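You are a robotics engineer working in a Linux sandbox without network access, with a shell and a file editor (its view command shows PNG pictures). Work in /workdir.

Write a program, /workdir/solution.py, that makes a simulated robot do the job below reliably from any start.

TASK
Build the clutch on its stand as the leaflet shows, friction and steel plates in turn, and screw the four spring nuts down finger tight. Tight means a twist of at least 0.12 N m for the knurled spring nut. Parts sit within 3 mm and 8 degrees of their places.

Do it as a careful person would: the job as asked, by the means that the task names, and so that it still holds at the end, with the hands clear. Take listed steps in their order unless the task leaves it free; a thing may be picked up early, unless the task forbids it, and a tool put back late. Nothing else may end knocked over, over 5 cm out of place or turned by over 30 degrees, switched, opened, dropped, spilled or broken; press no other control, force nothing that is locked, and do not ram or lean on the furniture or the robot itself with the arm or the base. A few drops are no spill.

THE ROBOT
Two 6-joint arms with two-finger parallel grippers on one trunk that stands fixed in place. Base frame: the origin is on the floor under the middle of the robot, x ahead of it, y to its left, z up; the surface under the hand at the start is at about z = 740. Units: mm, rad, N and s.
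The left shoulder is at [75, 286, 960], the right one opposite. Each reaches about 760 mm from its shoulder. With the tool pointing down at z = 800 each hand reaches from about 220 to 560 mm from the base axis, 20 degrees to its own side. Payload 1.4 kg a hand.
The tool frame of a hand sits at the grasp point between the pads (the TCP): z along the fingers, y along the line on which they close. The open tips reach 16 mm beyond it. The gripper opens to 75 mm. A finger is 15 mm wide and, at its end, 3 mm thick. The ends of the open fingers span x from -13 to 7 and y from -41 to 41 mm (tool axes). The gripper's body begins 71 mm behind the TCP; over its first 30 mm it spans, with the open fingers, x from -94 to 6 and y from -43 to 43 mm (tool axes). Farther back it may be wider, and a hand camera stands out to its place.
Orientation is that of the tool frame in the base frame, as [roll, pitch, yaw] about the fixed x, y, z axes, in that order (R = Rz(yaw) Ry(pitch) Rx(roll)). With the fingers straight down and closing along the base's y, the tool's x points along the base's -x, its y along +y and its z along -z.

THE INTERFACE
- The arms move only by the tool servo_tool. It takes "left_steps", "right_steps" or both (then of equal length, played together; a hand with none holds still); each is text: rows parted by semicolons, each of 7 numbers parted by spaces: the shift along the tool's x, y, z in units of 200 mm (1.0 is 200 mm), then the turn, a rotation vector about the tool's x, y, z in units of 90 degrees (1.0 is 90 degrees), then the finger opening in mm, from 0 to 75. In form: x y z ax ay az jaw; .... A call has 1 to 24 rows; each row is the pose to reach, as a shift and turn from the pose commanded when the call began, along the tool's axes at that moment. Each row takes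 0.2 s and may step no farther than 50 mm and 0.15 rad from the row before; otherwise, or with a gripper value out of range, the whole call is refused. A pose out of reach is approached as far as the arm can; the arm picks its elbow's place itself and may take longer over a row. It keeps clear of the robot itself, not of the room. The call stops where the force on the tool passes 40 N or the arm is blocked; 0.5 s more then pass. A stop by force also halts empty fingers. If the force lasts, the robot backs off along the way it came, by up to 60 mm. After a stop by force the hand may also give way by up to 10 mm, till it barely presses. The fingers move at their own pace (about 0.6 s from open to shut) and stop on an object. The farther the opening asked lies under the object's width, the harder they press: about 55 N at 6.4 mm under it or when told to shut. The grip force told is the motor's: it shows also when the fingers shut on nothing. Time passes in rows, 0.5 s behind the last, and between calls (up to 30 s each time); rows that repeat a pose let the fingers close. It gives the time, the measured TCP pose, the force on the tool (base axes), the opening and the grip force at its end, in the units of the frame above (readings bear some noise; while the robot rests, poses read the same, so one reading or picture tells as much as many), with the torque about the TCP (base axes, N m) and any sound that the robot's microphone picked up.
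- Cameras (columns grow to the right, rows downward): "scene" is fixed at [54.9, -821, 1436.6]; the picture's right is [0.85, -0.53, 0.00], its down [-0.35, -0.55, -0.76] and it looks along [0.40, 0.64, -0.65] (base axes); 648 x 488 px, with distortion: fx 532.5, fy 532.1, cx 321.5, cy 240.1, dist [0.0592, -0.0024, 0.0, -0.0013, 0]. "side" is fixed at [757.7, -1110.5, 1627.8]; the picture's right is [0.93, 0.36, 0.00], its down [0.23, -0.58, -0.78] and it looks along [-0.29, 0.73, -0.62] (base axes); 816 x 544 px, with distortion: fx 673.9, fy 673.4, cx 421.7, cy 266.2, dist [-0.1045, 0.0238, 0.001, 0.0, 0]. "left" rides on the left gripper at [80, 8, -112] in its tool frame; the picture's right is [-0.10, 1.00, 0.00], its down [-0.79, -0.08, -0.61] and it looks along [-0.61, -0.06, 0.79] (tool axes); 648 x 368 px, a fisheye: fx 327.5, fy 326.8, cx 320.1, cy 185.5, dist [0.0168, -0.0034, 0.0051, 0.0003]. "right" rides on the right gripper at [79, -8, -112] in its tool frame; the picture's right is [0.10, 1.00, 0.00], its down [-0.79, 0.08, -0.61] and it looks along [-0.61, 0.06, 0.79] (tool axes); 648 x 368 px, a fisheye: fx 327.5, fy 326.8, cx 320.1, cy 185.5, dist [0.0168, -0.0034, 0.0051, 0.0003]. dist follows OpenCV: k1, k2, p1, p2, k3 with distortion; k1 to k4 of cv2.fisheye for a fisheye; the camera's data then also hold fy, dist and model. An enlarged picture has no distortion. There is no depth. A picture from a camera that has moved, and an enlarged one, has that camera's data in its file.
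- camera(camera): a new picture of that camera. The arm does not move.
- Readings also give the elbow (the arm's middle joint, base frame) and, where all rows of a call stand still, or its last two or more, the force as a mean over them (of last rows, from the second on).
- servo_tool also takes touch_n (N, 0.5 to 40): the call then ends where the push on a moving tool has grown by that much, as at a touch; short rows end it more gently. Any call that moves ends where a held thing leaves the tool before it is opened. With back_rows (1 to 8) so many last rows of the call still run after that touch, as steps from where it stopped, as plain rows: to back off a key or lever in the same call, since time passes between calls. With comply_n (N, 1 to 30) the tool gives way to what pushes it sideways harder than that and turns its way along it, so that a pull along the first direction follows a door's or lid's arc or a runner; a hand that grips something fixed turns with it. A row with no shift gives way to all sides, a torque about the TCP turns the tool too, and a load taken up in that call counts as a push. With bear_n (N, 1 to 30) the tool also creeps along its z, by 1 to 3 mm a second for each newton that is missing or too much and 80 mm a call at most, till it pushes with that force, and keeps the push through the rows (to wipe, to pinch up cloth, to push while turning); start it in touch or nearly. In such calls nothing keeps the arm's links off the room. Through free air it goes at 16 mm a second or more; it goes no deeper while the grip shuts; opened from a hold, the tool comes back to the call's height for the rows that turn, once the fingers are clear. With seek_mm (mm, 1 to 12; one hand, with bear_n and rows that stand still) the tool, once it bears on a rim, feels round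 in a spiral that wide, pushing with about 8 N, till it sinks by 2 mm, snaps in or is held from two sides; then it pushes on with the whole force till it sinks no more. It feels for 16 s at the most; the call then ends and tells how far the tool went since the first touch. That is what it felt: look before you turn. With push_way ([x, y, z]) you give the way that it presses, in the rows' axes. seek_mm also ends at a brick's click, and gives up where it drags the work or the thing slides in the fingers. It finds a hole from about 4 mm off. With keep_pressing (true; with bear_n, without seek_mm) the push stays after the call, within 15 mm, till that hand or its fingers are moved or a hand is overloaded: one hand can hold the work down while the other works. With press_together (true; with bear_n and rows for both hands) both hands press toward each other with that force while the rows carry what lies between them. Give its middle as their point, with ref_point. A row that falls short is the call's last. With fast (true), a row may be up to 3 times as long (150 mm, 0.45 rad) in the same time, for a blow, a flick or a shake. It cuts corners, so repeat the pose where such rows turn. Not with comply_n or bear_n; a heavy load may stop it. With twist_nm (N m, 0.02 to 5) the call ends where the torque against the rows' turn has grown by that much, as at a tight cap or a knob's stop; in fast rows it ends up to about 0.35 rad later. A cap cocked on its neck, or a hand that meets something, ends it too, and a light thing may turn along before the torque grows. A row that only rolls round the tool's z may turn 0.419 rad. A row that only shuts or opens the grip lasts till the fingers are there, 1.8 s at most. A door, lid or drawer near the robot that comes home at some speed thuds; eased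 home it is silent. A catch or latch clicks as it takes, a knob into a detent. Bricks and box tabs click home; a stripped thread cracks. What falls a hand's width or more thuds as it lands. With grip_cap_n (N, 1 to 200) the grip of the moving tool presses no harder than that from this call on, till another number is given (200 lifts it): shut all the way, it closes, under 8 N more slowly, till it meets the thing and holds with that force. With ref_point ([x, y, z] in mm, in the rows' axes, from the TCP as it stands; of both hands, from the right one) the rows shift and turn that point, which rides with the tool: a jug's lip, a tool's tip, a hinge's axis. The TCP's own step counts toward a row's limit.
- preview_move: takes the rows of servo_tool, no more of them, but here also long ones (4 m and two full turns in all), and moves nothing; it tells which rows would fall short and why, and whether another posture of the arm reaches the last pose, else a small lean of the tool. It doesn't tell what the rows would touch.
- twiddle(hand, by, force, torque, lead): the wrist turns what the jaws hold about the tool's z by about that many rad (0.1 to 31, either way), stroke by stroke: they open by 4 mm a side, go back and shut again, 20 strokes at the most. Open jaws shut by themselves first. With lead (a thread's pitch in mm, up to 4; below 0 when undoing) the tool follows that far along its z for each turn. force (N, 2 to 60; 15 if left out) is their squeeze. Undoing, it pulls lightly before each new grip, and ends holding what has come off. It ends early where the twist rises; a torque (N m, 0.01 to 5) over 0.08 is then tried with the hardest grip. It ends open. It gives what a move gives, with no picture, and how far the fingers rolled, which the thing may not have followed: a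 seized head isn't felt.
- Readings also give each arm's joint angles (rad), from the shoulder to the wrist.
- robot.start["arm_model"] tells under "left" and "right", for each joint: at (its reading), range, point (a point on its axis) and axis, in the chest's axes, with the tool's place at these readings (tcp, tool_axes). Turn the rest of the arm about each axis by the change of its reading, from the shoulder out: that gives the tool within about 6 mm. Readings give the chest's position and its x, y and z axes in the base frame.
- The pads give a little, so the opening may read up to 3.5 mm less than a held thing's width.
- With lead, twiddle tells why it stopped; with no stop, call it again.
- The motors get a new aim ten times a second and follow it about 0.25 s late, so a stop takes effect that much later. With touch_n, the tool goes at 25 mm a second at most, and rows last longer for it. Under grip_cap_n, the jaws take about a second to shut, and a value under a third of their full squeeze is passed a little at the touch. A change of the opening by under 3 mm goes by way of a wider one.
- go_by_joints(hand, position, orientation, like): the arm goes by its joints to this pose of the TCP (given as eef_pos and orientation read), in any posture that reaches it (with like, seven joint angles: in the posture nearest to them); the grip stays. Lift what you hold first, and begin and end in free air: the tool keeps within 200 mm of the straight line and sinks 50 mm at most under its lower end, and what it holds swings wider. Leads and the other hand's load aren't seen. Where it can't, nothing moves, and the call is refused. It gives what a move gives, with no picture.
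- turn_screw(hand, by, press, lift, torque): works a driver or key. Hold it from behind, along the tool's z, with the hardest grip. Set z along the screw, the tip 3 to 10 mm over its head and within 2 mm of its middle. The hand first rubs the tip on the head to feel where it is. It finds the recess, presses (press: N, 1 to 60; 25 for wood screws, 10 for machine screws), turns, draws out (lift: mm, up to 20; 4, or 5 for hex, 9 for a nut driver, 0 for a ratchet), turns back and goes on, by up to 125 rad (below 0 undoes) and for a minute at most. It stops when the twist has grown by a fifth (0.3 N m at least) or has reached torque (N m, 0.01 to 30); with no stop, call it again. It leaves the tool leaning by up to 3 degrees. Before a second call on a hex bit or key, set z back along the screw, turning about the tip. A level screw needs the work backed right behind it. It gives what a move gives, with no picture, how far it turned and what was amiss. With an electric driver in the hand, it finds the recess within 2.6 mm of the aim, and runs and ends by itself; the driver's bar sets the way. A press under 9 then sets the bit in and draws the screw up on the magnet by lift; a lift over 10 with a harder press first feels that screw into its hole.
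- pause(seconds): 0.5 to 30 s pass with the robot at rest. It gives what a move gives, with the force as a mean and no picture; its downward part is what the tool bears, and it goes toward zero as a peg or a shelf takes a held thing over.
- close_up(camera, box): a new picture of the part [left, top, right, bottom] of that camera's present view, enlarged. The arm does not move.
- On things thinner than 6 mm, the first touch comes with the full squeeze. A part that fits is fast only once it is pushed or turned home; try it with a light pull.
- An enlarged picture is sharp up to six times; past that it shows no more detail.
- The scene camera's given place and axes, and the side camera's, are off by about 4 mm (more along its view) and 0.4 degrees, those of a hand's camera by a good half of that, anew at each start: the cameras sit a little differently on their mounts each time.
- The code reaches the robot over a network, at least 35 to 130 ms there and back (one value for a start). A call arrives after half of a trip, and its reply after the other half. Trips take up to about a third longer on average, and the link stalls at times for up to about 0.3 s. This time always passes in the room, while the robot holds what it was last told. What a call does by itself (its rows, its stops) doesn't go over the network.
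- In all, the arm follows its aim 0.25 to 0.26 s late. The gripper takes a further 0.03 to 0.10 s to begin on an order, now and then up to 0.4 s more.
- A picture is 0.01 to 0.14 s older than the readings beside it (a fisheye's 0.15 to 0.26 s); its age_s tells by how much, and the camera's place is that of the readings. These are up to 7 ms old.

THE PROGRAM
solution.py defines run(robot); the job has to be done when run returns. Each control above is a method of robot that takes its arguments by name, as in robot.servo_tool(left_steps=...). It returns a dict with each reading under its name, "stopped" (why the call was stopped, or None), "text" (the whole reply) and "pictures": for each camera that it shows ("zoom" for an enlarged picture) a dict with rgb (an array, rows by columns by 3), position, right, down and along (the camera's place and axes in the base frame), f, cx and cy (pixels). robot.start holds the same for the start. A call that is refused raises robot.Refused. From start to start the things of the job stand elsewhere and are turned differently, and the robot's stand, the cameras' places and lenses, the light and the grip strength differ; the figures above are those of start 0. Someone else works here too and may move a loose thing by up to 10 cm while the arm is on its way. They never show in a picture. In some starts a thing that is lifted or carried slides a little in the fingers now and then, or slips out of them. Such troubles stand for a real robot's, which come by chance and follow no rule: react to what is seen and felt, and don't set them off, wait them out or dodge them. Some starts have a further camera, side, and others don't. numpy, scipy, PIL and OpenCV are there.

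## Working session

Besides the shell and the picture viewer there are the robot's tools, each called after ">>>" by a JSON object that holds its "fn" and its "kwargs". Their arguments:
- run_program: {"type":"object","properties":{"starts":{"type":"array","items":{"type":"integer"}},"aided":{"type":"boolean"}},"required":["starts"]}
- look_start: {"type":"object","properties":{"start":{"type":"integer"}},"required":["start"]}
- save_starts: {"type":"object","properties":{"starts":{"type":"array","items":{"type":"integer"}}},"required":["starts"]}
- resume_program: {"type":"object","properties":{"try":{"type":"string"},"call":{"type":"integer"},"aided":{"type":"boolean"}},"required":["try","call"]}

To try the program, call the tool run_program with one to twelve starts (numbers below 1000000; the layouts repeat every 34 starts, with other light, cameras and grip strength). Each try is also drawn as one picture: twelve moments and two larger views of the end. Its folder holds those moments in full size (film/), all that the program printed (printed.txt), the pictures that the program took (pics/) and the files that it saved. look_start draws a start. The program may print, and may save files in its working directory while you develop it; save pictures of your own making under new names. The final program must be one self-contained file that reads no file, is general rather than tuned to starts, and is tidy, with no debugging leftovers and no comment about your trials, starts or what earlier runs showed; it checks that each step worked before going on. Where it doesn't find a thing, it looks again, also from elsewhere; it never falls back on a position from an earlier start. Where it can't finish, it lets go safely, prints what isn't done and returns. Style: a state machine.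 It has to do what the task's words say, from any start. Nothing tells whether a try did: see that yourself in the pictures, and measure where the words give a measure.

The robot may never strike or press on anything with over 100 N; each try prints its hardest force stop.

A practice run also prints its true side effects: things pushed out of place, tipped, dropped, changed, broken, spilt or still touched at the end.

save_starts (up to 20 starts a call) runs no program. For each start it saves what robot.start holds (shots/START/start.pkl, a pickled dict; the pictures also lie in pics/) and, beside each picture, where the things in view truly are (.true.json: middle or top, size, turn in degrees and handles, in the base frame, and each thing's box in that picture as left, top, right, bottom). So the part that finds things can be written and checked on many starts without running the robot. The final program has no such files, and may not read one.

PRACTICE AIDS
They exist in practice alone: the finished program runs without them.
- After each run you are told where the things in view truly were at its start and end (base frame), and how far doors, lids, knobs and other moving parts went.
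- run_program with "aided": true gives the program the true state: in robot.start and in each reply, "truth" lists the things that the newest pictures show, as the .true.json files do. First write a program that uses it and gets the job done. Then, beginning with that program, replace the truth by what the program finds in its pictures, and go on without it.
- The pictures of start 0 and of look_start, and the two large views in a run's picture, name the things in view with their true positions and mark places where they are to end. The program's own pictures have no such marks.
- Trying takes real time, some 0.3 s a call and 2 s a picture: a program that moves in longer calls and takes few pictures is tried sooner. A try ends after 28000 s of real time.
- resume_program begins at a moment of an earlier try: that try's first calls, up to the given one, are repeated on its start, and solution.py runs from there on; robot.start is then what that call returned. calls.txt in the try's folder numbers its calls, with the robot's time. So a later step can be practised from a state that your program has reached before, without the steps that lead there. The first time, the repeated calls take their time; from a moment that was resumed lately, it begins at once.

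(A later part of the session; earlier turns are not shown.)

```bash
cd /workdir && ls && wc -l src/*.py && cat src/d_arm.py
```

```text
base.py
build.py
exp
lg
lib.py
mock.py
pics
rs
runs
sh.py
sheet.py
shots
solution.py
src
src_039
src_040
src_v1
st
start0
sub.py
tr.py
v
   150 src/a_geometry.py
   238 src/b_shapes.py
   188 src/c_vision.py
   233 src/d_arm.py
   224 src/e_room.py
   355 src/f_finding.py
   305 src/g_plan.py
   149 src/h_rig.py
   246 src/i_hand.py
   319 src/j_job.py
  2407 total


# ---------------------------------------------------------------------------
# One arm: soft joints with friction, read at the motors, and a camera on the hand.
# ---------------------------------------------------------------------------

class Trouble(Exception):
    """A step did not work out."""


class Unreachable(Trouble):
    """The arm can't get to a pose, and has not tried."""


class Arm:
    FRICTION = np.array([0.33, 0.9, 0.8, 0.7, 0.45, 0.4]) * DEG  # how far each joint trails its aim
    QUIVER = np.array([0.35, 0.9, -0.75, 0.6, 0.45, 0.4]) * DEG  # a wobble that frees the joints of it
    BACKLASH = np.array([0.14, 0, 0, 0, 0, 0.08]) * DEG          # how far each link trails its motor
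    SWING = 2, 2, 1.7, 1.4, 1.1, 0.7, 0
    WIDE = 140, 0, 507, 367

    def __init__(self, robot, side):
        start = robot.start
        self.robot, self.side = robot, side
        self.chain = Chain(start["arm_model"][side], np.array(start["chest position"]))
        self.q = self.chain.zero
        self.play, self.sag = np.zeros(6), np.zeros(6)
        self.read(start)
        self.aim = self.q.copy()
        self.jaw = float(np.clip(self.opening, 0, 75))
        self.offsets = np.zeros(6)
        self.gains = np.ones(3)  # that undo the camera's colour cast
        self.calibrated = self.frame = pose((-480, 0, -766))
        picture = start["pictures"].get(side) or robot.camera(camera=side)["pictures"][side]
        self.mount = inv(self.chain.tool(self.q)) @ eye_of(picture)
        self.lens = picture["f"], np.array([picture["cx"], picture["cy"]]), np.array(picture["rgb"].shape[1::-1])

    def read(self, reply):
        R = Rotation.from_euler("xyz", reply[self.side + "_orientation"]).as_matrix()
        rough = np.array(reply[self.side + "_joint angles"])[Chain.JOINTS]
        q, reached = self.chain.solve(pose(reply[self.side + "_eef_pos"], R)[None], rough)
        q = q[0] if reached[0] and np.abs(q[0] - rough).max() < DEG else rough
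        self.play = np.clip(self.play - (q - self.q), -self.BACKLASH, self.BACKLASH)
        self.q = q
        self.opening = reply[self.side + "_opening"]
        self.squeeze = reply[self.side + "_gripper_force"]
        self.force = np.array(reply[self.side + "_ft_force"])
        self.torque = np.array(reply[self.side + "_ft_torque"])

    @property
    def links(self):
        return self.q + self.play

    @property
    def tool(self):
        return self.tool_at(self.links)

    def tool_at(self, links):
        return self.frame @ self.chain.tool(links + self.offsets)

    def span(self, point):
        """The level vector from the arm's base to the point."""
        return (point - carry(self.frame, self.chain.points[0])) * (1, 1, 0)

    def bearing(self, point):
        dx, dy, _ = self.span(point)
        return np.arctan2(dy, dx) / DEG

    def solve(self, targets, seed=None):
        """Link angles that bring the true tool to the targets, and the degrees to spare at the limits."""
        targets = inv(self.frame) @ np.array(targets).reshape(-1, 4, 4)
        q, reached = self.chain.solve(targets, None if seed is None else seed + self.offsets)
        q -= self.offsets
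        elbow = self.chain.frames(q)[1][:, 1:4]
        bend = np.arccos((unit(elbow[:, 1] - elbow[:, 0]) * unit(elbow[:, 2] - elbow[:, 1])).sum(1).clip(-1, 1))
        spare = np.minimum(np.minimum(q - self.chain.low, self.chain.high - q).min(1) / DEG - 3,
                           np.maximum(bend / DEG - 22, (bend / DEG - 22) / 5))
        return q, np.where(reached, spare, -90)

    def angles_for(self, targets):
        for seed in (self.links, None):
            q, spare = self.solve(targets, seed)
            if spare.min() > -2:
                return q
        raise Unreachable("a pose is out of reach")

    def send(self, aims, jaws=None, **options):
        """Plays joint aims as rows, splitting steps that are too long. Tells why it stopped, if it did."""
        jaws = np.broadcast_to(self.jaw if jaws is None else np.clip(jaws, 0, 75), len(aims))
        limit = np.array([47, 0.14]) * (3 if options.get("fast") else 1)
        rows, last = [], self.aim
        for aim, jaw in zip(aims, jaws):
            count = 1
            while True:
                piece = np.linspace(last, aim, count + 1)
                T = self.chain.tool(piece)
                step = inv(T[:-1]) @ T[1:]
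                length = max(norm(step[:, :3, 3], axis=1).max() / limit[0],
                             norm(rotvec(step[:, :3, :3]), axis=1).max() / limit[1])
                if length <= 1:
                    break
                count = max(count + 1, int(count * length))
            rows += [(q, jaw) for q in piece[1:]]
            last = aim
        for _ in range(len(rows) // 24 + 5):
            batch = rows[:24]
            steps = inv(self.chain.tool(self.aim)) @ self.chain.tool(np.array([q for q, _ in batch]))
            numbers = np.c_[steps[:, :3, 3] / 200, rotvec(steps[:, :3, :3]) / (np.pi / 2), [j for _, j in batch]]
            text = "; ".join(" ".join("%.6f" % x for x in row) for row in numbers)
            reply = self.robot.servo_tool(**{self.side + "_steps": text}, **options)
            self.read(reply)
            self.aim, self.jaw = batch[-1]
            short = re.search(r"out of reach.*?row (\d+)", reply["text"])
            if reply["stopped"] or short:
                self.aim = self.q.copy()
            rows = self.rows(*zip(*rows[int(short[1]):]), limit) if short and rows[int(short[1]):] else rows[24:] * (not short)
            if reply["stopped"] or not rows:
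                return reply["stopped"]
        return "the robot's own body is in the way"

    def move(self, aims, jaws=None, **options):
        stopped = self.send(aims, jaws, **options)
        if stopped:
            raise Trouble(stopped)

    def grip(self, jaw, **options):
        self.move([self.aim] * 2, jaw, **options)

    def line(self, target, count):
        """Link angles along the straight line to target."""
        start = self.tool
        return self.angles_for([nudged(start, step_to(start, target) * k / count) for k in range(1, count + 1)])

    def rush(self, path, jaw=None):
        """Goes along the link angles to within a few mm, aiming beyond each by the joints' friction."""
        path = np.array(path)
        ways = np.clip(np.diff(np.vstack([self.links, path]), axis=0) / (0.5 * DEG), -1, 1)
        self.move(np.repeat(path + self.sag + ways * self.FRICTION, 2, axis=0), jaw)

    def quiver(self, path, jaw=None):
        """Goes along the link angles, one to a row, with a wobble that dies away at the end."""
        swing = np.r_[np.full(len(path), self.SWING[0]), self.SWING]
        swing[-2::-2] *= -1
        path = np.vstack([path] + [path[-1]] * len(self.SWING))
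        self.move(path + self.sag + swing[:, None] * self.QUIVER, jaw)
        self.play = np.zeros(6)

    def glide(self, target, jaw=None, pace=10):
        """Goes straight toward target, and tells how far from it the tool came to rest."""
        self.quiver(self.line(target, int(np.clip(norm(target[:3, 3] - self.tool[:3, 3]) / pace + 1, 1, 16))), jaw)
        return self.tool[:3, 3] - target[:3, 3]

    def settle(self, target, within=(0.8, 1.0), jaw=None, tries=4, gain=0.6):
        """Comes to within so many mm, level and in height, of a target in free air."""
        goal = self.angles_for([target])[0]
        for _ in range(tries):
            long_way = norm(target[:3, 3] - self.tool[:3, 3]) > 8
            miss = self.glide(target, jaw)
            if norm(miss) > 50:
                raise Trouble("something is in the hand's way")
            self.aim = self.aim - (0.9 if norm(miss) > 5 else 0.25 if long_way else gain) * (goal - self.links)
            if norm(miss[:2]) < within[0] and abs(miss[2]) < within[1]:
                break
        return miss

    def nodded(self, links, height):
        """The link angles after the shoulder alone has raised the tool by height."""
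        reach = norm(self.span(self.tool_at(links)[:3, 3])) - 20
        return links - np.eye(6)[1] * height / reach

    def poised(self, tool, height):
        """The pose from which a dip by height leads to the tool pose."""
        return self.tool_at(self.nodded(self.angles_for([tool])[0], height))

    def dip(self, depth, slack=True):
        """Lowers the tool by the shoulder alone, so that friction holds the other joints where they are."""
        before = self.tool[2, 3]
        first = self.aim + np.eye(6)[1] * self.FRICTION[1] * slack
        self.move(np.linspace(first, self.nodded(first, -depth), 5))
        return before - self.tool[2, 3]

    def sink(self, height):
        """Dips the tool to a height, or till it rests on something. Tells how far above that height it is."""
        self.dip(max(self.tool[2, 3] - height - 1.2, 0))
        if self.tool[2, 3] > height + 1:
            self.dip(min(self.tool[2, 3] - height + 0.5, 4), False)
        return self.tool[2, 3] - height

    def lower(self, target):
        """Goes straight down to target, stage by stage and with no wobble, as far as nothing holds the tool up."""
        path = self.line(target, int(max(self.tool[2, 3] - target[2, 3], 0) / 6) + 1)
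        ways = np.clip((path[-1] - self.links) / (0.5 * DEG), -1, 1)
        for q in path:
            self.move([q + self.sag + ways * self.FRICTION] * 2)
            if self.tool[2, 3] > self.tool_at(q)[2, 3] + 7:
                break

    def ease(self):
        """Takes the shoulder's push off what the tool rests on, without raising the tool."""
        aim = self.aim.copy()
        aim[1] = min(aim[1], self.q[1] + self.sag[1] + self.FRICTION[1] / 2)
        self.move([aim] * 2)

    def arc(self, start, centre, angle, pace):
        """Joint aims that swing the tool from start about the upright line through centre, pace degrees a row."""
        angles = np.linspace(0, angle, max(int(np.ceil(abs(angle) / pace)), 1) + 1)
        path = self.angles_for([turned(start, a, centre) for a in angles])
        return list(path + np.clip(np.gradient(path, axis=0) / (0.4 * DEG), -1, 1) * self.FRICTION)

    def look(self, point=None, radius=None):
        """An enlarged picture of the ball about point, or of the middle of the camera's view."""
        tool = self.tool
        eye, box = tool @ self.mount, self.WIDE
        if point is not None:
            f, centre, size = self.lens
            local = carry(inv(eye), point)
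            middle = centre + f * np.arctan2(norm(local[:2]), local[2]) * unit(local[:2])
            half = np.clip(f * np.arctan(radius / norm(local)), 54, size[1] / 2 - 1)
            middle = np.clip(middle, half, size - 1 - half)
            box = np.r_[middle - half, middle + half]
        picture = self.robot.close_up(camera=self.side, box=[int(x) for x in box])["pictures"]["zoom"]
        hand = [(shape, tool @ T) for shape, T in fingers(self.opening) + alone(PALM)]
        return View(picture, eye, hand + [(TRUNK, self.frame)], self.gains)

    def find_fingers(self):
        """Learns from the open fingers' outline how the camera sits on the hand."""
        view = self.look()
        view.eye, view.hand, body = self.mount, [], fingers(75)
        rough = scan(view, body, [ORIGIN], 7, 0.5)[0]
        fit = refine(view, body, rough.T, ORIGIN, [3, 3, 3, 0.3, 0.3, 0.3], (6, 4, 3, 2, 2))
        if fit.match > 0.4:
            self.mount = inv(fit.T) @ self.mount
        return fit.match > 0.4
```

```bash
cd /workdir && cat src/j_job.py
```

```text
# ---------------------------------------------------------------------------
# The job, as a state machine. Each state's method returns the next state.
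# ---------------------------------------------------------------------------

class State(Enum):
    PREPARE = auto()  # learn how the cameras and arms sit, and where the stand is
    SURVEY = auto()   # look over the bench for the parts
    CHOOSE = auto()   # choose the next part, the arm and the grasp
    LOOK = auto()     # look closely at that part and what is about it
    PICK = auto()     # take it
    STAGE = auto()    # set it down where it can be taken better
    FIT = auto()      # put it in its place on the stand
    CHECK = auto()    # see whether it sits there
    SCREW = auto()    # turn a nut down till it is tight
    RECOVER = auto()  # get the hand free after a trouble
    FINISH = auto()   # let go, clear the hands away and report
    DONE = auto()


class Job(Fitter):
    PATIENCE = 14  # troubles borne in one step

    def __init__(self, robot):
        super().__init__(robot)
        self.plan = None
        self.placed = None  # the part that was let go on the stand, until it is seen to sit there
        self.tight = False  # whether that part is a nut whose twist has risen
        self.fresh = []     # the parts in the last close look
        self.hints = []     # places at which to look first for a lost part
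        self.misses = []    # the grasps that were tried in this step
        self.troubles = self.looks = self.surveys = 0

    @property
    def step(self):
        return STEPS[len(self.room.built)]

    def needed(self, kind):
        return sum(step.kind is kind for step in STEPS[len(self.room.built):])

    def known(self, kind):
        return [part for part in self.room.loose if part.kind is kind]

    def run(self, state=State.PREPARE):
        while state is not State.DONE:
            state = self.advance(state)

    def advance(self, state):
        try:
            state = getattr(self, state.name.lower())()
        except (Trouble, self.robot.Refused) as trouble:
            print("%s: %s" % (state.name.capitalize(), trouble))
            self.troubles += 1
            state = State.RECOVER
        return State.FINISH if self.troubles > self.PATIENCE and state is not State.DONE else state

    def prepare(self):
        if not self.sightings:
            for arm in self.arms:
                arm.find_fingers()
            self.use(self.arms[1 - self.troubles % 2])
            self.find_stand()
        self.room.leaflet = UNSEEN_LEAFLET
        for arm in sorted(self.arms, key=lambda arm: arm is not self.arm):
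            self.use(arm)
            self.calibrate()
        return State.SURVEY

    def glance(self, point, distance, yaw=None):
        """A wide picture of the bench about a point, or None if the arm can't get there."""
        try:
            self.face(point, distance, yaw, 0, 75)
        except Unreachable:
            return None
        view = self.arm.look()
        if self.home(view, self.room.fixture, point, [10, 10, 4, 1, 1, 1.5], 25, 1.5) and not self.surveys:
            self.sightings.append((self.arm, self.arm.links, inv(view.eye), point, 0.5))
        return view

    def notice(self, view):
        """Takes what a picture shows into the list of loose parts. Tells which parts are new in it."""
        room, found, kept = self.room, detect(view, self.room), []
        for part in room.loose:
            if plain(view, part) and not part.on_stand:
                part.match /= 2
        for part in distinct(found + room.loose):
            lacking = sum(other.kind is part.kind for other in kept) < self.needed(part.kind)
            if part.match > (0.2 if lacking else 0.5):
                kept.append(part)
        room.loose = kept
        return [part for part in found if part in kept]

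    def viewpoints(self):
        """Where to look, and with which arm: at the hints, then along the bench; more finely after the first time."""
        for point in self.hints:
            for yaw in (-35, 35):
                arm = min(self.arms, key=lambda arm: norm(arm.span(point)) - 100 * (arm is self.arm))
                yield arm, point, 330, arm.bearing(point) + yaw
        xs, ys, distance = ((-245, -90, 70), (80, 240, 400), 280) if self.surveys else ((-165, 30), (110, 330), 370)
        yaw = (0, 35, -35)[self.surveys % 3]
        for arm in sorted(self.arms, key=lambda arm: arm is not self.arm):
            for k, y in enumerate(ys):
                for x in xs[::(-1) ** k]:
                    yield arm, np.array([x, y if arm is self.left else -y, BOARD_TOP]), distance, yaw

    def survey(self):
        views = []
        for arm, point, distance, yaw in self.viewpoints():
            self.use(arm)
            view = self.glance(point, distance, yaw)
            if view and not self.surveys:
                views.append(view)
            elif view:
                self.fresh = self.notice(view) * (self.looks > 1)
                if all(len(self.known(step.kind)) >= self.needed(step.kind) for step in STEPS):
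                    break
        if views:
            self.adjust()
            self.room.leaflet = find_leaflet(views) or UNSEEN_LEAFLET
            for view in views:
                self.notice(view)
        self.hints, self.surveys = [], self.surveys + 1
        return State.CHOOSE

    def candidates(self):
        """Lists of the parts to take next, the most urgent first."""
        room, due = self.room, self.known(self.step.kind)
        if room.astray:
            yield room.astray
            return
        if self.step.kind is BASKET and self.troubles < 5:
            yield [part for part in room.loose if not part.kind.large and part.middle[0] > -20
                   and norm(part.middle) < 200 and hemmed_in(self.arms, room, part)]
        yield due
        yield [part for part in room.loose if part not in due and any(
            norm(part.middle - other.middle) < part.kind.radius + other.kind.radius + 45 for other in due)]

    def choose(self):
        if len(self.room.built) == len(STEPS):
            return State.FINISH
        for parts in self.candidates():
            plans = [make_plan(self.room, arm, self.builder, self.step, part, self.misses)
                     for part in parts for arm in self.arms]
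            plans = [plan for plan in plans if plan.grasp]
            if plans:
                break
        else:
            print("Choose: no %s is seen within reach" % self.step.kind.name)
            self.troubles += 3
            return State.SURVEY

        def ready(plan):
            return plan.part.on_stand or plan.part in self.fresh and plan.arm is self.arm

        self.plan = max(plans, key=lambda plan: plan.rating + 3 * self.looks * ready(plan) + 2 * (plan.arm is self.arm))
        return State.PICK if ready(self.plan) else State.LOOK

    def look(self):
        part, large = self.plan.part, self.plan.part.kind.large
        self.looks += 1
        self.troubles += self.looks > 4
        self.use(self.plan.arm)
        self.face(part.middle, 230 if large else 200, hand_yaw(part.T @ self.plan.grasp.local), 5, 75)
        view = self.arm.look(part.middle, 100 if large else 75)
        self.home(view, self.room.fixture, part.middle, [8, 8, 3, 0.5, 0.5, 1], 14, 1)
        self.room.loose.remove(part)
        self.fresh = self.notice(view)
        if any(other.kind is part.kind and norm(other.middle - part.middle) < 100 for other in self.fresh):
            return State.CHOOSE
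        self.hints = [part.middle]
        return State.SURVEY

    def pick(self):
        plan = self.plan
        self.looks, self.fresh = 0, []
        self.misses.append((plan.arm, plan.part.T @ plan.grasp.local))
        self.troubles += len(self.misses) > 4
        self.use(plan.arm)
        self.take(plan.part, plan.grasp)
        if not self.held:
            self.fresh = [plan.part]
            self.withdraw()
            return State.CHOOSE
        return State.FIT if plan.spot is None else State.STAGE

    def stage(self):
        arm, room = self.arm, self.room
        arm.frame = arm.calibrated
        self.held.T = arm.tool @ self.hold
        spots = free_spots(room, arm, self.builder, self.held)
        spot, _ = best_spot(room, arm, spots, self.held, self.hold, self.width)
        if spot is None:
            spot = any_spot(room, arm, spots, self.held, self.hold)
        self.set_down(spot)
        return State.CHOOSE

    def fit(self):
        arm, room, step, part = self.arm, self.room, self.step, self.held

        def tool(height):
            return raised(step.datum(room), height - step.seat) @ place @ inv(self.hold)

        arm.frame = arm.calibrated
        place, rating = best_place(room, arm, step, self.hold, self.width, -1)
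        if rating > 0:
            vantage = tool(room.top + APPROACH)
            if step.kind in (BASKET, HUB, PRESSURE_PLATE):
                vantage = self.first_clear([vantage @ pose((0, y, z)) for z in (-6, -25, -45) for y in (115, -115, 90, -90)])
            self.go(vantage)
            arm.settle(vantage, tries=1)
            self.see_hold()
            self.see_site(step.mate)
            place, rating = best_place(room, arm, step, self.hold, self.width, -1, place)
        if rating <= 0:
            return State.STAGE
        above = tool(room.top + APPROACH)
        if norm(step_to(arm.tool, above) * [1, 1, 1, 100, 100, 100]) > 15:
            arm.rush(arm.line(raised(above, 3), 3))
            arm.settle(above, tries=1)
        if step.kind.large:
            arm.settle(tool(room.top + 8), (1.5, 2.5), tries=3)

        heights = np.arange(step.release[0], step.release[1] + 0.1, 0.5)
        clear = room.space([tool(height) for height in heights], hand_points(self.width + 2 * LET_GO)) > 1.2
        release, seat = heights[clear.argmax() if clear.any() else -1], step.datum(room) @ place
        if step.gate is None:
            self.line_up(raised(seat, release + 1 - step.seat), step.within, 0)
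        else:
            self.enter(step, seat, release)
        self.let_go(LET_GO)
        part.T, self.placed, self.tight = seat, part, False
        room.loose.append(part)
        self.withdraw()
        return State.CHECK

    def check(self):
        room, step, part = self.room, self.step, self.placed
        least, unscrewed, fits = 0.18 if step.kind.large else 0.25, step.kind is NUT and not self.tight, []
        for turn in (0, 45, -45):
            self.face(part.middle, 200 if step.kind.large else 160, self.arm.bearing(part.middle) + turn,
                      10 if step.kind.large else 25, 75)
            view = self.see_site()
            view.neighbours, seat = room.assembly, raised(part.T, step.seat - part.T[2, 3])
            fits.append(find_placed(view, step, seat, unscrewed))
            if fits[-1].match > least and sits(step, seat, fits[-1].T, unscrewed):
                break
        else:
            self.placed, fit = None, best_of(fits)
            part.T, part.match = fit.T, 1
            if fit.match > least:
                raise Trouble("the %s is not seated" % step.kind.name)
            room.loose.remove(part)
            self.hints = [seat[:3, 3]]
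            raise Trouble("the %s is not to be seen in its place" % step.kind.name)
        if unscrewed:
            part.T = raised(seat, fits[-1].T[2, 3] - step.seat)
            return State.SCREW
        part.T = pose((*fits[-1].T[:2, 3], step.seat)) @ spin(yaw_of(fits[-1].T)) if step.kind in (BASKET, HUB) else seat
        room.loose.remove(part)
        room.built.append(part)
        self.placed, self.misses, self.troubles = None, [], 0
        return State.CHOOSE

    def screw(self):
        nut = self.placed
        ways = [(arm, tilt, *sweep(self.room, arm, nut.middle, tilt)) for arm in self.arms for tilt in range(0, 41, 10)]
        arm, tilt, first, last = max(ways, key=lambda way: way[2] - way[3] - way[1] / 2 + 20 * (way[0] is self.arm))
        angle = first - last
        if angle < 15:
            raise Trouble("the hand has no room to turn the nut")
        self.use(arm)
        arm.frame = arm.calibrated
        post = self.straddle(nut, (first + last) / 2, tilt)
        start = nut_pose(post, first, tilt)
        for _ in range(int(360 * (nut.T[2, 3] - self.step.seat) / PITCH / angle)):
            if self.stroke(start, post, angle, self.LIGHT_GRIP, 17, fast=True):
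                break
        for _ in range(int(1000 / angle)):
            if "torque" in self.stroke(start, post, min(angle, 90), 0, 4, twist_nm=self.TWIST):
                self.tight = True
                break
        arm.grip(self.CLEAR_OF_NUT)
        nut.T = raised(nut.T, self.step.seat - nut.T[2, 3])
        self.withdraw()
        self.troubles += not self.tight
        return State.CHECK

    def recover(self):
        self.fresh = []
        if self.held:
            self.arm.grip(self.arm.jaw)
            if not self.holding():
                self.hints = [np.r_[self.arm.tool[:2, 3], BOARD_TOP]]
                self.let_go(WIDE_GAP)
        elif self.placed and self.placed.kind is NUT:
            self.arm.grip(self.CLEAR_OF_NUT)
        self.withdraw()
        if self.held:
            return State.STAGE
        if self.placed:
            return State.CHECK
        if any(self.sighted(arm) < 2 for arm in self.arms):
            return State.PREPARE
        return State.SURVEY if self.hints or not self.surveys else State.CHOOSE

    def finish(self):
        for action in [self.stage] * self.holding() + [self.withdraw, self.stand_back]:
            try:
                action()
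            except (Trouble, self.robot.Refused) as trouble:
                print("Finish: %s" % trouble)
        left = [step.kind.name for step in STEPS[len(self.room.built):]]
        print("Not fitted: %s." % ", ".join(left) if left else "The clutch is built and its four nuts are tight.")
        return State.DONE


def run(robot):
    Job(robot).run()
```

```bash
cd /workdir && cat src/e_room.py src/h_rig.py
```

```text
# ---------------------------------------------------------------------------
# The room: what stands where, and how much space it leaves the hand.
# ---------------------------------------------------------------------------

BLADE = np.array([(6.5, -60), (6, 15.5), (-4, 15.5), (-94, -42)])  # a finger's outline in the tool's x and z
HAND_BODY = np.array(  # points on the gripper's body, the camera and the wrist
    [(x, y, z) for x in (-94, -44, 8) for y in (-60, -30, 0, 30, 60) for z in (-55, -100)]
    + [(x, y, z) for x, z in ((45, -116), (88, -105), (102, -122), (85, -136)) for y in (-20, -7, 7, 20)]
    + [(-44 + 45 * np.cos(a), 45 * np.sin(a), z) for a in np.arange(6) * np.pi / 3 for z in (-150, -240)])


def pinch_point(tilt, reach):
    """The middle of the pads, in the tool's frame, at reach above their lowest point."""
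    height = BLADE @ -np.array([np.sin(tilt * DEG), np.cos(tilt * DEG)])
    low = height.argmin()
    sides = [np.arange(low, -1, -1), np.arange(low, len(BLADE))]
    x, z = np.mean([[np.interp(height[low] + reach, height[side], BLADE[side, k]) for k in (0, 1)]
                    for side in sides], axis=0)
    return np.array([x, 0, z])


def hand_points(opening):
    """Points on the whole hand, in the tool's frame."""
    along = np.array([0, 0.04, 0.08, 0.13, 0.2, 0.28, 0.36, 0.45, 0.55, 0.7, 0.85, 1])[:, None]
    x, z = np.vstack([BLADE[1] + along * (BLADE[0] - BLADE[1]), BLADE[2] + along * (BLADE[3] - BLADE[2]),
                      np.c_[np.zeros(7), np.linspace(15.5, -44, 7)]]).T
    back = np.interp(-z, [-15.5, 0, 12, 30, 48], [2.6, 5, 7, 14.5, 22])
    blades = [np.c_[x, side * (opening / 2 + y) + 0 * x, z] for side in (-1, 1) for y in (0, back)]
    return np.vstack(blades + [HAND_BODY])


def gap(aside, above):
    """The distance to a solid, from how far a point is beside it and above it. Below 0 is inside."""
    return np.hypot(np.maximum(aside, 0), np.maximum(above, 0)) + np.minimum(np.maximum(aside, above), 0)


def beside(box, points):
    return np.maximum(abs(points[..., 0] - box[0]) - box[2], abs(points[..., 1] - box[1]) - box[3])


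def floor_at(point):
    return BOARD_TOP if beside(BOARD, point) < 0 else TABLE_TOP


class Part:
    """match: how well a picture bore it out. fallen: whether it is a large part that lies askew or on others."""

    def __init__(self, kind, T, match=0.0, fallen=False):
        self.kind, self.T, self.match, self.fallen = kind, T, match, fallen

    @property
    def middle(self):
        return carry(self.T, EZ * self.kind.height / 2)

    @property
    def upright(self):
        return tilt_of(self.T) < 12

    @property
    def lean(self):
        """How far it is from standing as it should."""
        return min(tilt_of(self.T), 180 - tilt_of(self.T)) if self.kind in ALIKE else tilt_of(self.T)

    @property
    def level(self):
        """Whether it rests flat on an end or on its side, rather than leans."""
        return abs(wrap(tilt_of(self.T), 90)) < 15

    def doubt(self, level, height, lean, turn):
        """These doubts of its pose, for a fit. A round part that stands has no turn to doubt."""
        return [level, level, height, lean, lean, turn if self.kind.period or self.lean > 12 else 0.2]

    @property
    def heading(self):
        """The yaw of the axis of a part that lies or leans."""
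        return np.arctan2(self.T[1, 2], self.T[0, 2]) / DEG

    @property
    def on_stand(self):
        return norm(self.middle[:2]) < 58 and self.skin[:, 2].min() > 6

    @property
    def skin(self):
        return carry(self.T, self.kind.skin)

    def distance(self, points):
        x, y, z = carry(inv(self.T), points).T
        cx, cy, inner, outer, bottom, top = self.kind.bulk.T[..., None]
        radius = np.hypot(x - cx, y - cy)
        aside = np.maximum(radius - outer, np.where(inner > 0, inner - radius, -np.inf))
        return gap(aside, z - top if self.upright else np.maximum(z - top, bottom - z)).min(0)


class Room:
    """The bench and the parts: loose ones, and those built onto the stand."""

    BASE = 0, 0, 61, 61, BOARD_TOP, 0
    SHAFT = [ring(0, 20.8, 0, 10), ring(0, 8.4, 0, 42.5)]
    ROOMY = 25   # more clearance than this is of no account
    RESERVE = 11  # the arm's aim, which leads the hand, has to keep this clear of the robot's body
    CRUISE = 45  # no loose part is taller, wherever it may have been put
    DETOURS = [(up, 0) for up in (0, 20, 45, 75, 110, 150, 200)] + [(up, out) for out in (50, 110) for up in (30, 90, 160)]

    def __init__(self):
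        self.loose, self.built = [], []
        self.trunk = ORIGIN
        self.leaflet = None

    def fitted(self, kind):
        return [part for part in self.built if part.kind is kind]

    @property
    def astray(self):
        """The parts that are on the stand, but are not known to be in their seats."""
        return [part for part in self.loose if part.on_stand]

    @property
    def top(self):
        return max([self.SHAFT[1][5]] + [part.T[2, 3] + part.kind.height for part in self.built])

    @property
    def assembly(self):
        return alone(STAND) + [(part.kind.shape, part.T) for part in self.built]

    @property
    def fixture(self):
        return self.assembly + alone(TRAY)

    @property
    def decks(self):
        """The radius and the height of each round face of the clutch that a part could fall on."""
        return [(outer, part.T[2, 3] + top) for part in self.built
                for _, _, inner, outer, _, top in part.kind.bulk if outer > 12 and not inner]

    def support(self, kind, middle, leaning):
        """The height of what a small part with its middle there would rest on."""
        if beside(self.BASE, middle) < 0:
            return max([0] + [top for radius, top in self.decks if norm(middle[:2]) < radius])
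        if kind is WASHER and beside(PEDESTAL, middle) < 8:
            return PEDESTAL[5]
        return BOARD_TOP if beside(BOARD, middle) < (-2 if leaning else 3) else TABLE_TOP

    def behind_leaflet(self, points):
        """How far points lie behind the plane of the leaning leaflet, and how far beside it."""
        x, y, z = np.moveaxis(carry(inv(self.leaflet[0]), points), -1, 0)
        return x - 0.34 * z, abs(y) - self.leaflet[1]

    def from_body(self, points):
        """How far points are from the robot's own shelf and shoulders."""
        own = carry(inv(self.trunk), points)
        return np.minimum(gap(beside(SHELF, own), own[..., 2] - SHELF[5]), np.hypot(own[..., 0] - 75, abs(own[..., 1]) - 286) - 59)

    def clearance(self, points, floor):
        """For each set of points, the least distance to the things that rise above floor."""
        shape, points = points.shape[:-1], points.reshape(-1, 3)
        _, y, z = points.T
        bins = gap(np.minimum(y + BOARD[3] + 150, BOARD[3] + 45 - y), z - 90)
        least = np.minimum(self.from_body(points) - self.RESERVE, bins)
        if floor < TABLE_TOP:
            least = np.minimum(least, z - TABLE_TOP)
        if self.leaflet:
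            behind, aside = self.behind_leaflet(points)
            least = np.minimum(least, gap(np.maximum(-behind, aside), z - 300))
        low = np.flatnonzero(z < 75 + self.ROOMY)
        points, nearest = points[low], least[low]
        x, y, z = points.T
        for box in [BOARD, BLOCK, PEDESTAL, self.BASE] + RAILS:
            near = (beside(box, points) < self.ROOMY) & (box[5] > floor)
            nearest[near] = np.minimum(nearest[near], gap(beside(box, points[near]), z[near] - box[5]))
        for cx, cy, _, outer, _, top in PEGS + self.SHAFT:
            nearest = np.minimum(nearest, gap(np.hypot(x - cx, y - cy) - outer, z - top))
        for part in self.loose + self.built:
            cx, cy, cz = part.middle
            near = np.maximum.reduce([abs(x - cx), abs(y - cy), z - cz]) < part.kind.radius + self.ROOMY + 3
            nearest[near] = np.minimum(nearest[near], part.distance(points[near]))
        least[low] = nearest
        return least.reshape(shape).min(-1)

    def space(self, poses, points, floor=-np.inf):
        """The clearance of points that ride with the tool, at each of the poses."""
        poses = np.array(poses).reshape(-1, 4, 4)
        return self.clearance(points @ poses[:, :3, :3].transpose(0, 2, 1) + poses[:, None, :3, 3], floor)

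    def in_sight(self, eye, point):
        """Whether nothing that is tall stands between the eye and the point."""
        line = point + np.arange(60, max(norm(eye - point), 61), 10)[:, None] * unit(eye - point)
        return self.clearance(line[None], BOARD_TOP)[0] > 5

    def route(self, arm, goal, points):
        """Link angles that lead the arm to the pose goal, as low as leaves it clear of the room."""
        def leeway(poses):
            lowest = (poses[:, 2, :3] @ points.T).min(1) + poses[:, 2, 3]
            return np.minimum(self.space(poses, points), lowest - self.CRUISE + 22)

        start, end = arm.tool, arm.angles_for([goal])[0]
        ends = np.array([start, goal])
        needed = leeway(ends) - 1
        best = -np.inf, None
        for rise, out in self.DETOURS:
            height = min(start[2, 3], goal[2, 3]) + rise
            path = [arm.links] + [q for T in ends for q in self.above(arm, T, height, out)] + [end]
            fine = np.vstack([np.linspace(a, b, int(np.abs(b - a).max() / (1.5 * DEG)) + 2)
                              for a, b in zip(path, path[1:])])
            poses = arm.tool_at(fine)
            away = norm(poses[:, None, :3, 3] - ends[:, :3, 3], axis=2)
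            spare = (leeway(poses) - np.minimum((needed + away / 4).min(1), 22)).min()
            if spare >= 0:
                return path[1:]
            if spare > best[0]:
                best = spare, path[1:]
        if best[0] < -12:
            raise Unreachable("no clear way for the arm")
        return best[1]

    def above(self, arm, T, height, out):
        """The link angles, if any, for a pose that high over T and that much farther out, or as near as is in reach."""
        if height < T[2, 3] + 5 and not out:
            return []
        outward = carry(spin(arm.bearing(T[:3, 3])), EX)
        lift = EZ * max(height - T[2, 3], 0)
        q, spare = arm.solve([pose(lift + self.trunk[:3, 0] * out + outward * d) @ T for d in (0, -15, 15, -30, 30, -50, -80, -120)])
        return list(q[spare > 0][:1])


# ---------------------------------------------------------------------------
# The two arms in the room: getting about, and learning how the arms sit.
# ---------------------------------------------------------------------------

class Rig:
    """One arm works while the other is parked at its side."""

    SIGHT = np.array([-np.sin(22 * DEG), 0, np.cos(22 * DEG)])  # the camera's clearest way past the fingertips
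    PARKING = {"left": hand_pose((250, 420, 1010), 30), "right": hand_pose((200, -560, 1000), -60)}

    def __init__(self, robot):
        self.robot = robot
        self.arms = self.right, self.left = Arm(robot, "right"), Arm(robot, "left")
        self.arm = self.right
        self.room = Room()
        self.room.trunk = self.arm.calibrated
        self.held = self.hold = None  # the part in the hand, and its pose in the tool's frame
        self.sightings = []

    @property
    def builder(self):
        return min(self.arms, key=lambda arm: norm(arm.span(np.zeros(3))))

    def points(self, jaw=None):
        """Points on the hand and on what it holds."""
        points = hand_points(max(jaw or 0, self.arm.opening))
        return np.vstack([points, carry(self.hold, self.held.kind.skin)]) if self.held else points

    def go(self, goal, jaw=None):
        self.arm.rush(self.room.route(self.arm, goal, self.points(jaw)), jaw)

    def park(self):
        self.arm.frame = self.arm.calibrated
        self.go(self.arm.frame @ self.PARKING[self.arm.side])

    def use(self, arm):
        if arm is not self.arm:
            self.park()
            self.arm = arm

    def first_clear(self, poses, jaw=None, needed=10, point=None):
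        """The first of the poses that is in reach and clear of the room; if may be, with the point in sight."""
        clear = []
        for T in np.array(poses)[self.arm.solve(poses)[1] > 0]:
            points = self.points(jaw)
            if self.room.space(T, points)[0] > needed and self.room.from_body(carry(T, points)).min() > Room.RESERVE + 4:
                if point is None or self.room.in_sight((T @ self.arm.mount)[:3, 3], point):
                    return T
                clear.append(T)
        if not clear:
            raise Unreachable("no clear pose is within reach")
        return clear[0]

    def over(self, tool, height, jaw=None, needed=6, point=None):
        """A clear pose about that high over the tool pose, drawn back for reach or pushed out from the robot's body."""
        back, out = carry(spin(self.arm.bearing(tool[:3, 3])), -EX), self.room.trunk[:3, 0]
        asides = [0 * EX] + [way * far for far in (0.3, 0.6, 1) for way in (height * back, 50 * out)]
        poses = [pose(height * more * EZ + aside) @ tool for more in (1, 1.4, 0.7) for aside in asides]
        return self.first_clear(poses, jaw, needed, point)

    def face(self, point, distance, yaw=None, tilt=5, jaw=None):
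        """Brings the camera to look at a point from that far, about as yaw and tilt say."""
        self.arm.frame = self.arm.calibrated
        bearing = self.arm.bearing(point)
        yaw = bearing if yaw is None else yaw
        turns = wrap(bearing - yaw) * np.array([0, 0.3, 0.6, 1, 1, 1, 1, 1]) + [0, 0, 0, 0, -35, 35, -70, 70]
        stances = [(far, turn, more) for far in (1, 1.15, 0.88, 1.35) for turn in turns
                   for more in (0, 10, -10, 20, -20, 30, -30, 40) if -30 < tilt + more < 50]
        stances.sort(key=lambda stance: 6 * abs(stance[0] - 1) + abs(stance[1]) / 45 + abs(stance[2]) / 20)
        poses = [hand_pose(point, yaw + turn, tilt + more) @ pose(-self.arm.mount[:3, 3] - far * distance * self.SIGHT)
                 for far, turn, more in stances]
        self.go(self.first_clear(poses, jaw, 12, point), jaw)

    def stand_back(self):
        self.face(40 * EZ, 340, jaw=75)

    def home(self, view, body, pivot, doubt, span, grain=0.8, least=0.2):
        """Corrects where the arm is thought to be, by a body in view whose place is known."""
        correction, fit = register(view, body, pivot, doubt, span, grain, least)
        self.arm.frame = correction @ self.arm.frame
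        return fit.match > least

    def find_stand(self):
        """Looks over the bench for the stand's red base, and moves the frame of the work to it."""
        for x, y in ((0, 0), (0, -220), (0, 220), (-150, -110), (-150, 110), (140, 0)):
            self.face(np.array([x, y, 0.0]), 380)
            view = self.arm.look()
            red = view.rgb[..., 0] > 1.55 * view.rgb[..., 1:].max(2) + 5
            _, _, boxes, centres = cv2.connectedComponentsWithStats(red.astype(np.uint8))
            for k in np.argsort(-boxes[1:, 4])[:2] + 1:
                guess = pose(view.at_height(centres[k], 0)[0])
                fit = locate(view, alone(STAND), guess, [30, 30, 12, 6, 6, 20], 30, range(-40, 50, 10), 2.5, 8)
                if fit.match > 0.3 and fit.count > 150:
                    frame = inv(pose(fit.T[:3, 3]) @ spin(wrap(yaw_of(fit.T), 90))) @ self.arm.frame
                    for arm in self.arms:
                        arm.frame = arm.calibrated = self.room.trunk = frame
                    return
        raise Trouble("the stand is not to be seen")

    def calibrate(self):
        """Views the stand from several postures, to learn how far the arm's links lie from their readings."""
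        arm, origin = self.arm, np.zeros(3)
        stances = (0, 10, 0), (-35, 20, 10), (35, 20, -10), (0, -10, 0), (-50, 0, -15), (50, 0, 15), (0, 35, 0)
        for yaw, tilt, lean in stances:
            poses = np.array([hand_pose(origin, arm.bearing(origin) + yaw * k, tilt + more, lean * k) @ pose((x, 0, -z))
                              for more in (0, 10, 20) for k in (1, 0.6) for x, z in ((40, 135), (60, 190))])
            q, spare = arm.solve(poses)
            if spare.max() > 0:
                arm.rush([q[np.argmax(spare > 0)]])
                view = arm.look(10 * EZ, 125 if self.sighted(arm) < 2 else 100)
                rough = scan(view, alone(STAND), [spin(a) for a in (-6, 0, 6)], 70, 3, 2)[:3]
                fit = best_of(refine(view, alone(STAND), guess.T, guess.T, [20, 20, 20, 5, 5, 5],
                                     (24, 16, 10, 6, 3, 2, 2)) for guess in rough or [Fit(ORIGIN)])
                if fit.match > 0.3:
                    self.sightings.append((arm, arm.links, inv(view.eye) @ fit.T, origin, 1))
                    self.adjust()
                    arm.gains = arm.gains / np.exp(colour_cast(view, fit.T) / self.sighted(arm))
        if self.sighted(arm) < 2:
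            raise Trouble("the %s camera does not see the stand well" % arm.side)

    def sighted(self, arm):
        return sum(sighting[0] is arm for sighting in self.sightings)

    def adjust(self):
        """Chooses the arms' errors and the stand's place so that all sightings of the bench agree.

        A sighting is an arm, its link angles, the stand's pose as its camera saw it, the point
        that was looked at, and a weight.
        """
        def frames(x):
            return [inv(pose(x[18:21]) @ spin(x[21])) @ pose(shift) for shift in (x[6:9], x[15:18])]

        def residuals(x):
            errors = [x[:18] / np.tile([1, 1, 1, 4, 4, 4, 3, 3, 3], 2)]
            for arm, frame, offsets in zip(self.arms, frames(x), (x[:6], x[9:15])):
                for hand, links, seen, pivot, weight in self.sightings:
                    if hand is arm:
                        T = frame @ arm.chain.tool(links + offsets * DEG) @ arm.mount @ seen @ pose(pivot)
                        errors.append(weight * step_to(pose(pivot), T) / np.repeat([2, 0.4 * DEG], 3))
            return np.concatenate(errors)

        stand = inv(self.room.trunk)
        first = np.r_[self.right.offsets / DEG, 0, 0, 0, self.left.offsets / DEG, 0, 0, 0, stand[:3, 3], yaw_of(stand)]
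        x = least_squares(residuals, first, loss="soft_l1", x_scale=1.0).x
        for arm, frame, offsets in zip(self.arms, frames(x), (x[:6], x[9:15])):
            arm.offsets, arm.frame, arm.calibrated = offsets * DEG, frame, frame
        self.room.trunk = inv(pose(x[18:21]) @ spin(x[21]))
```

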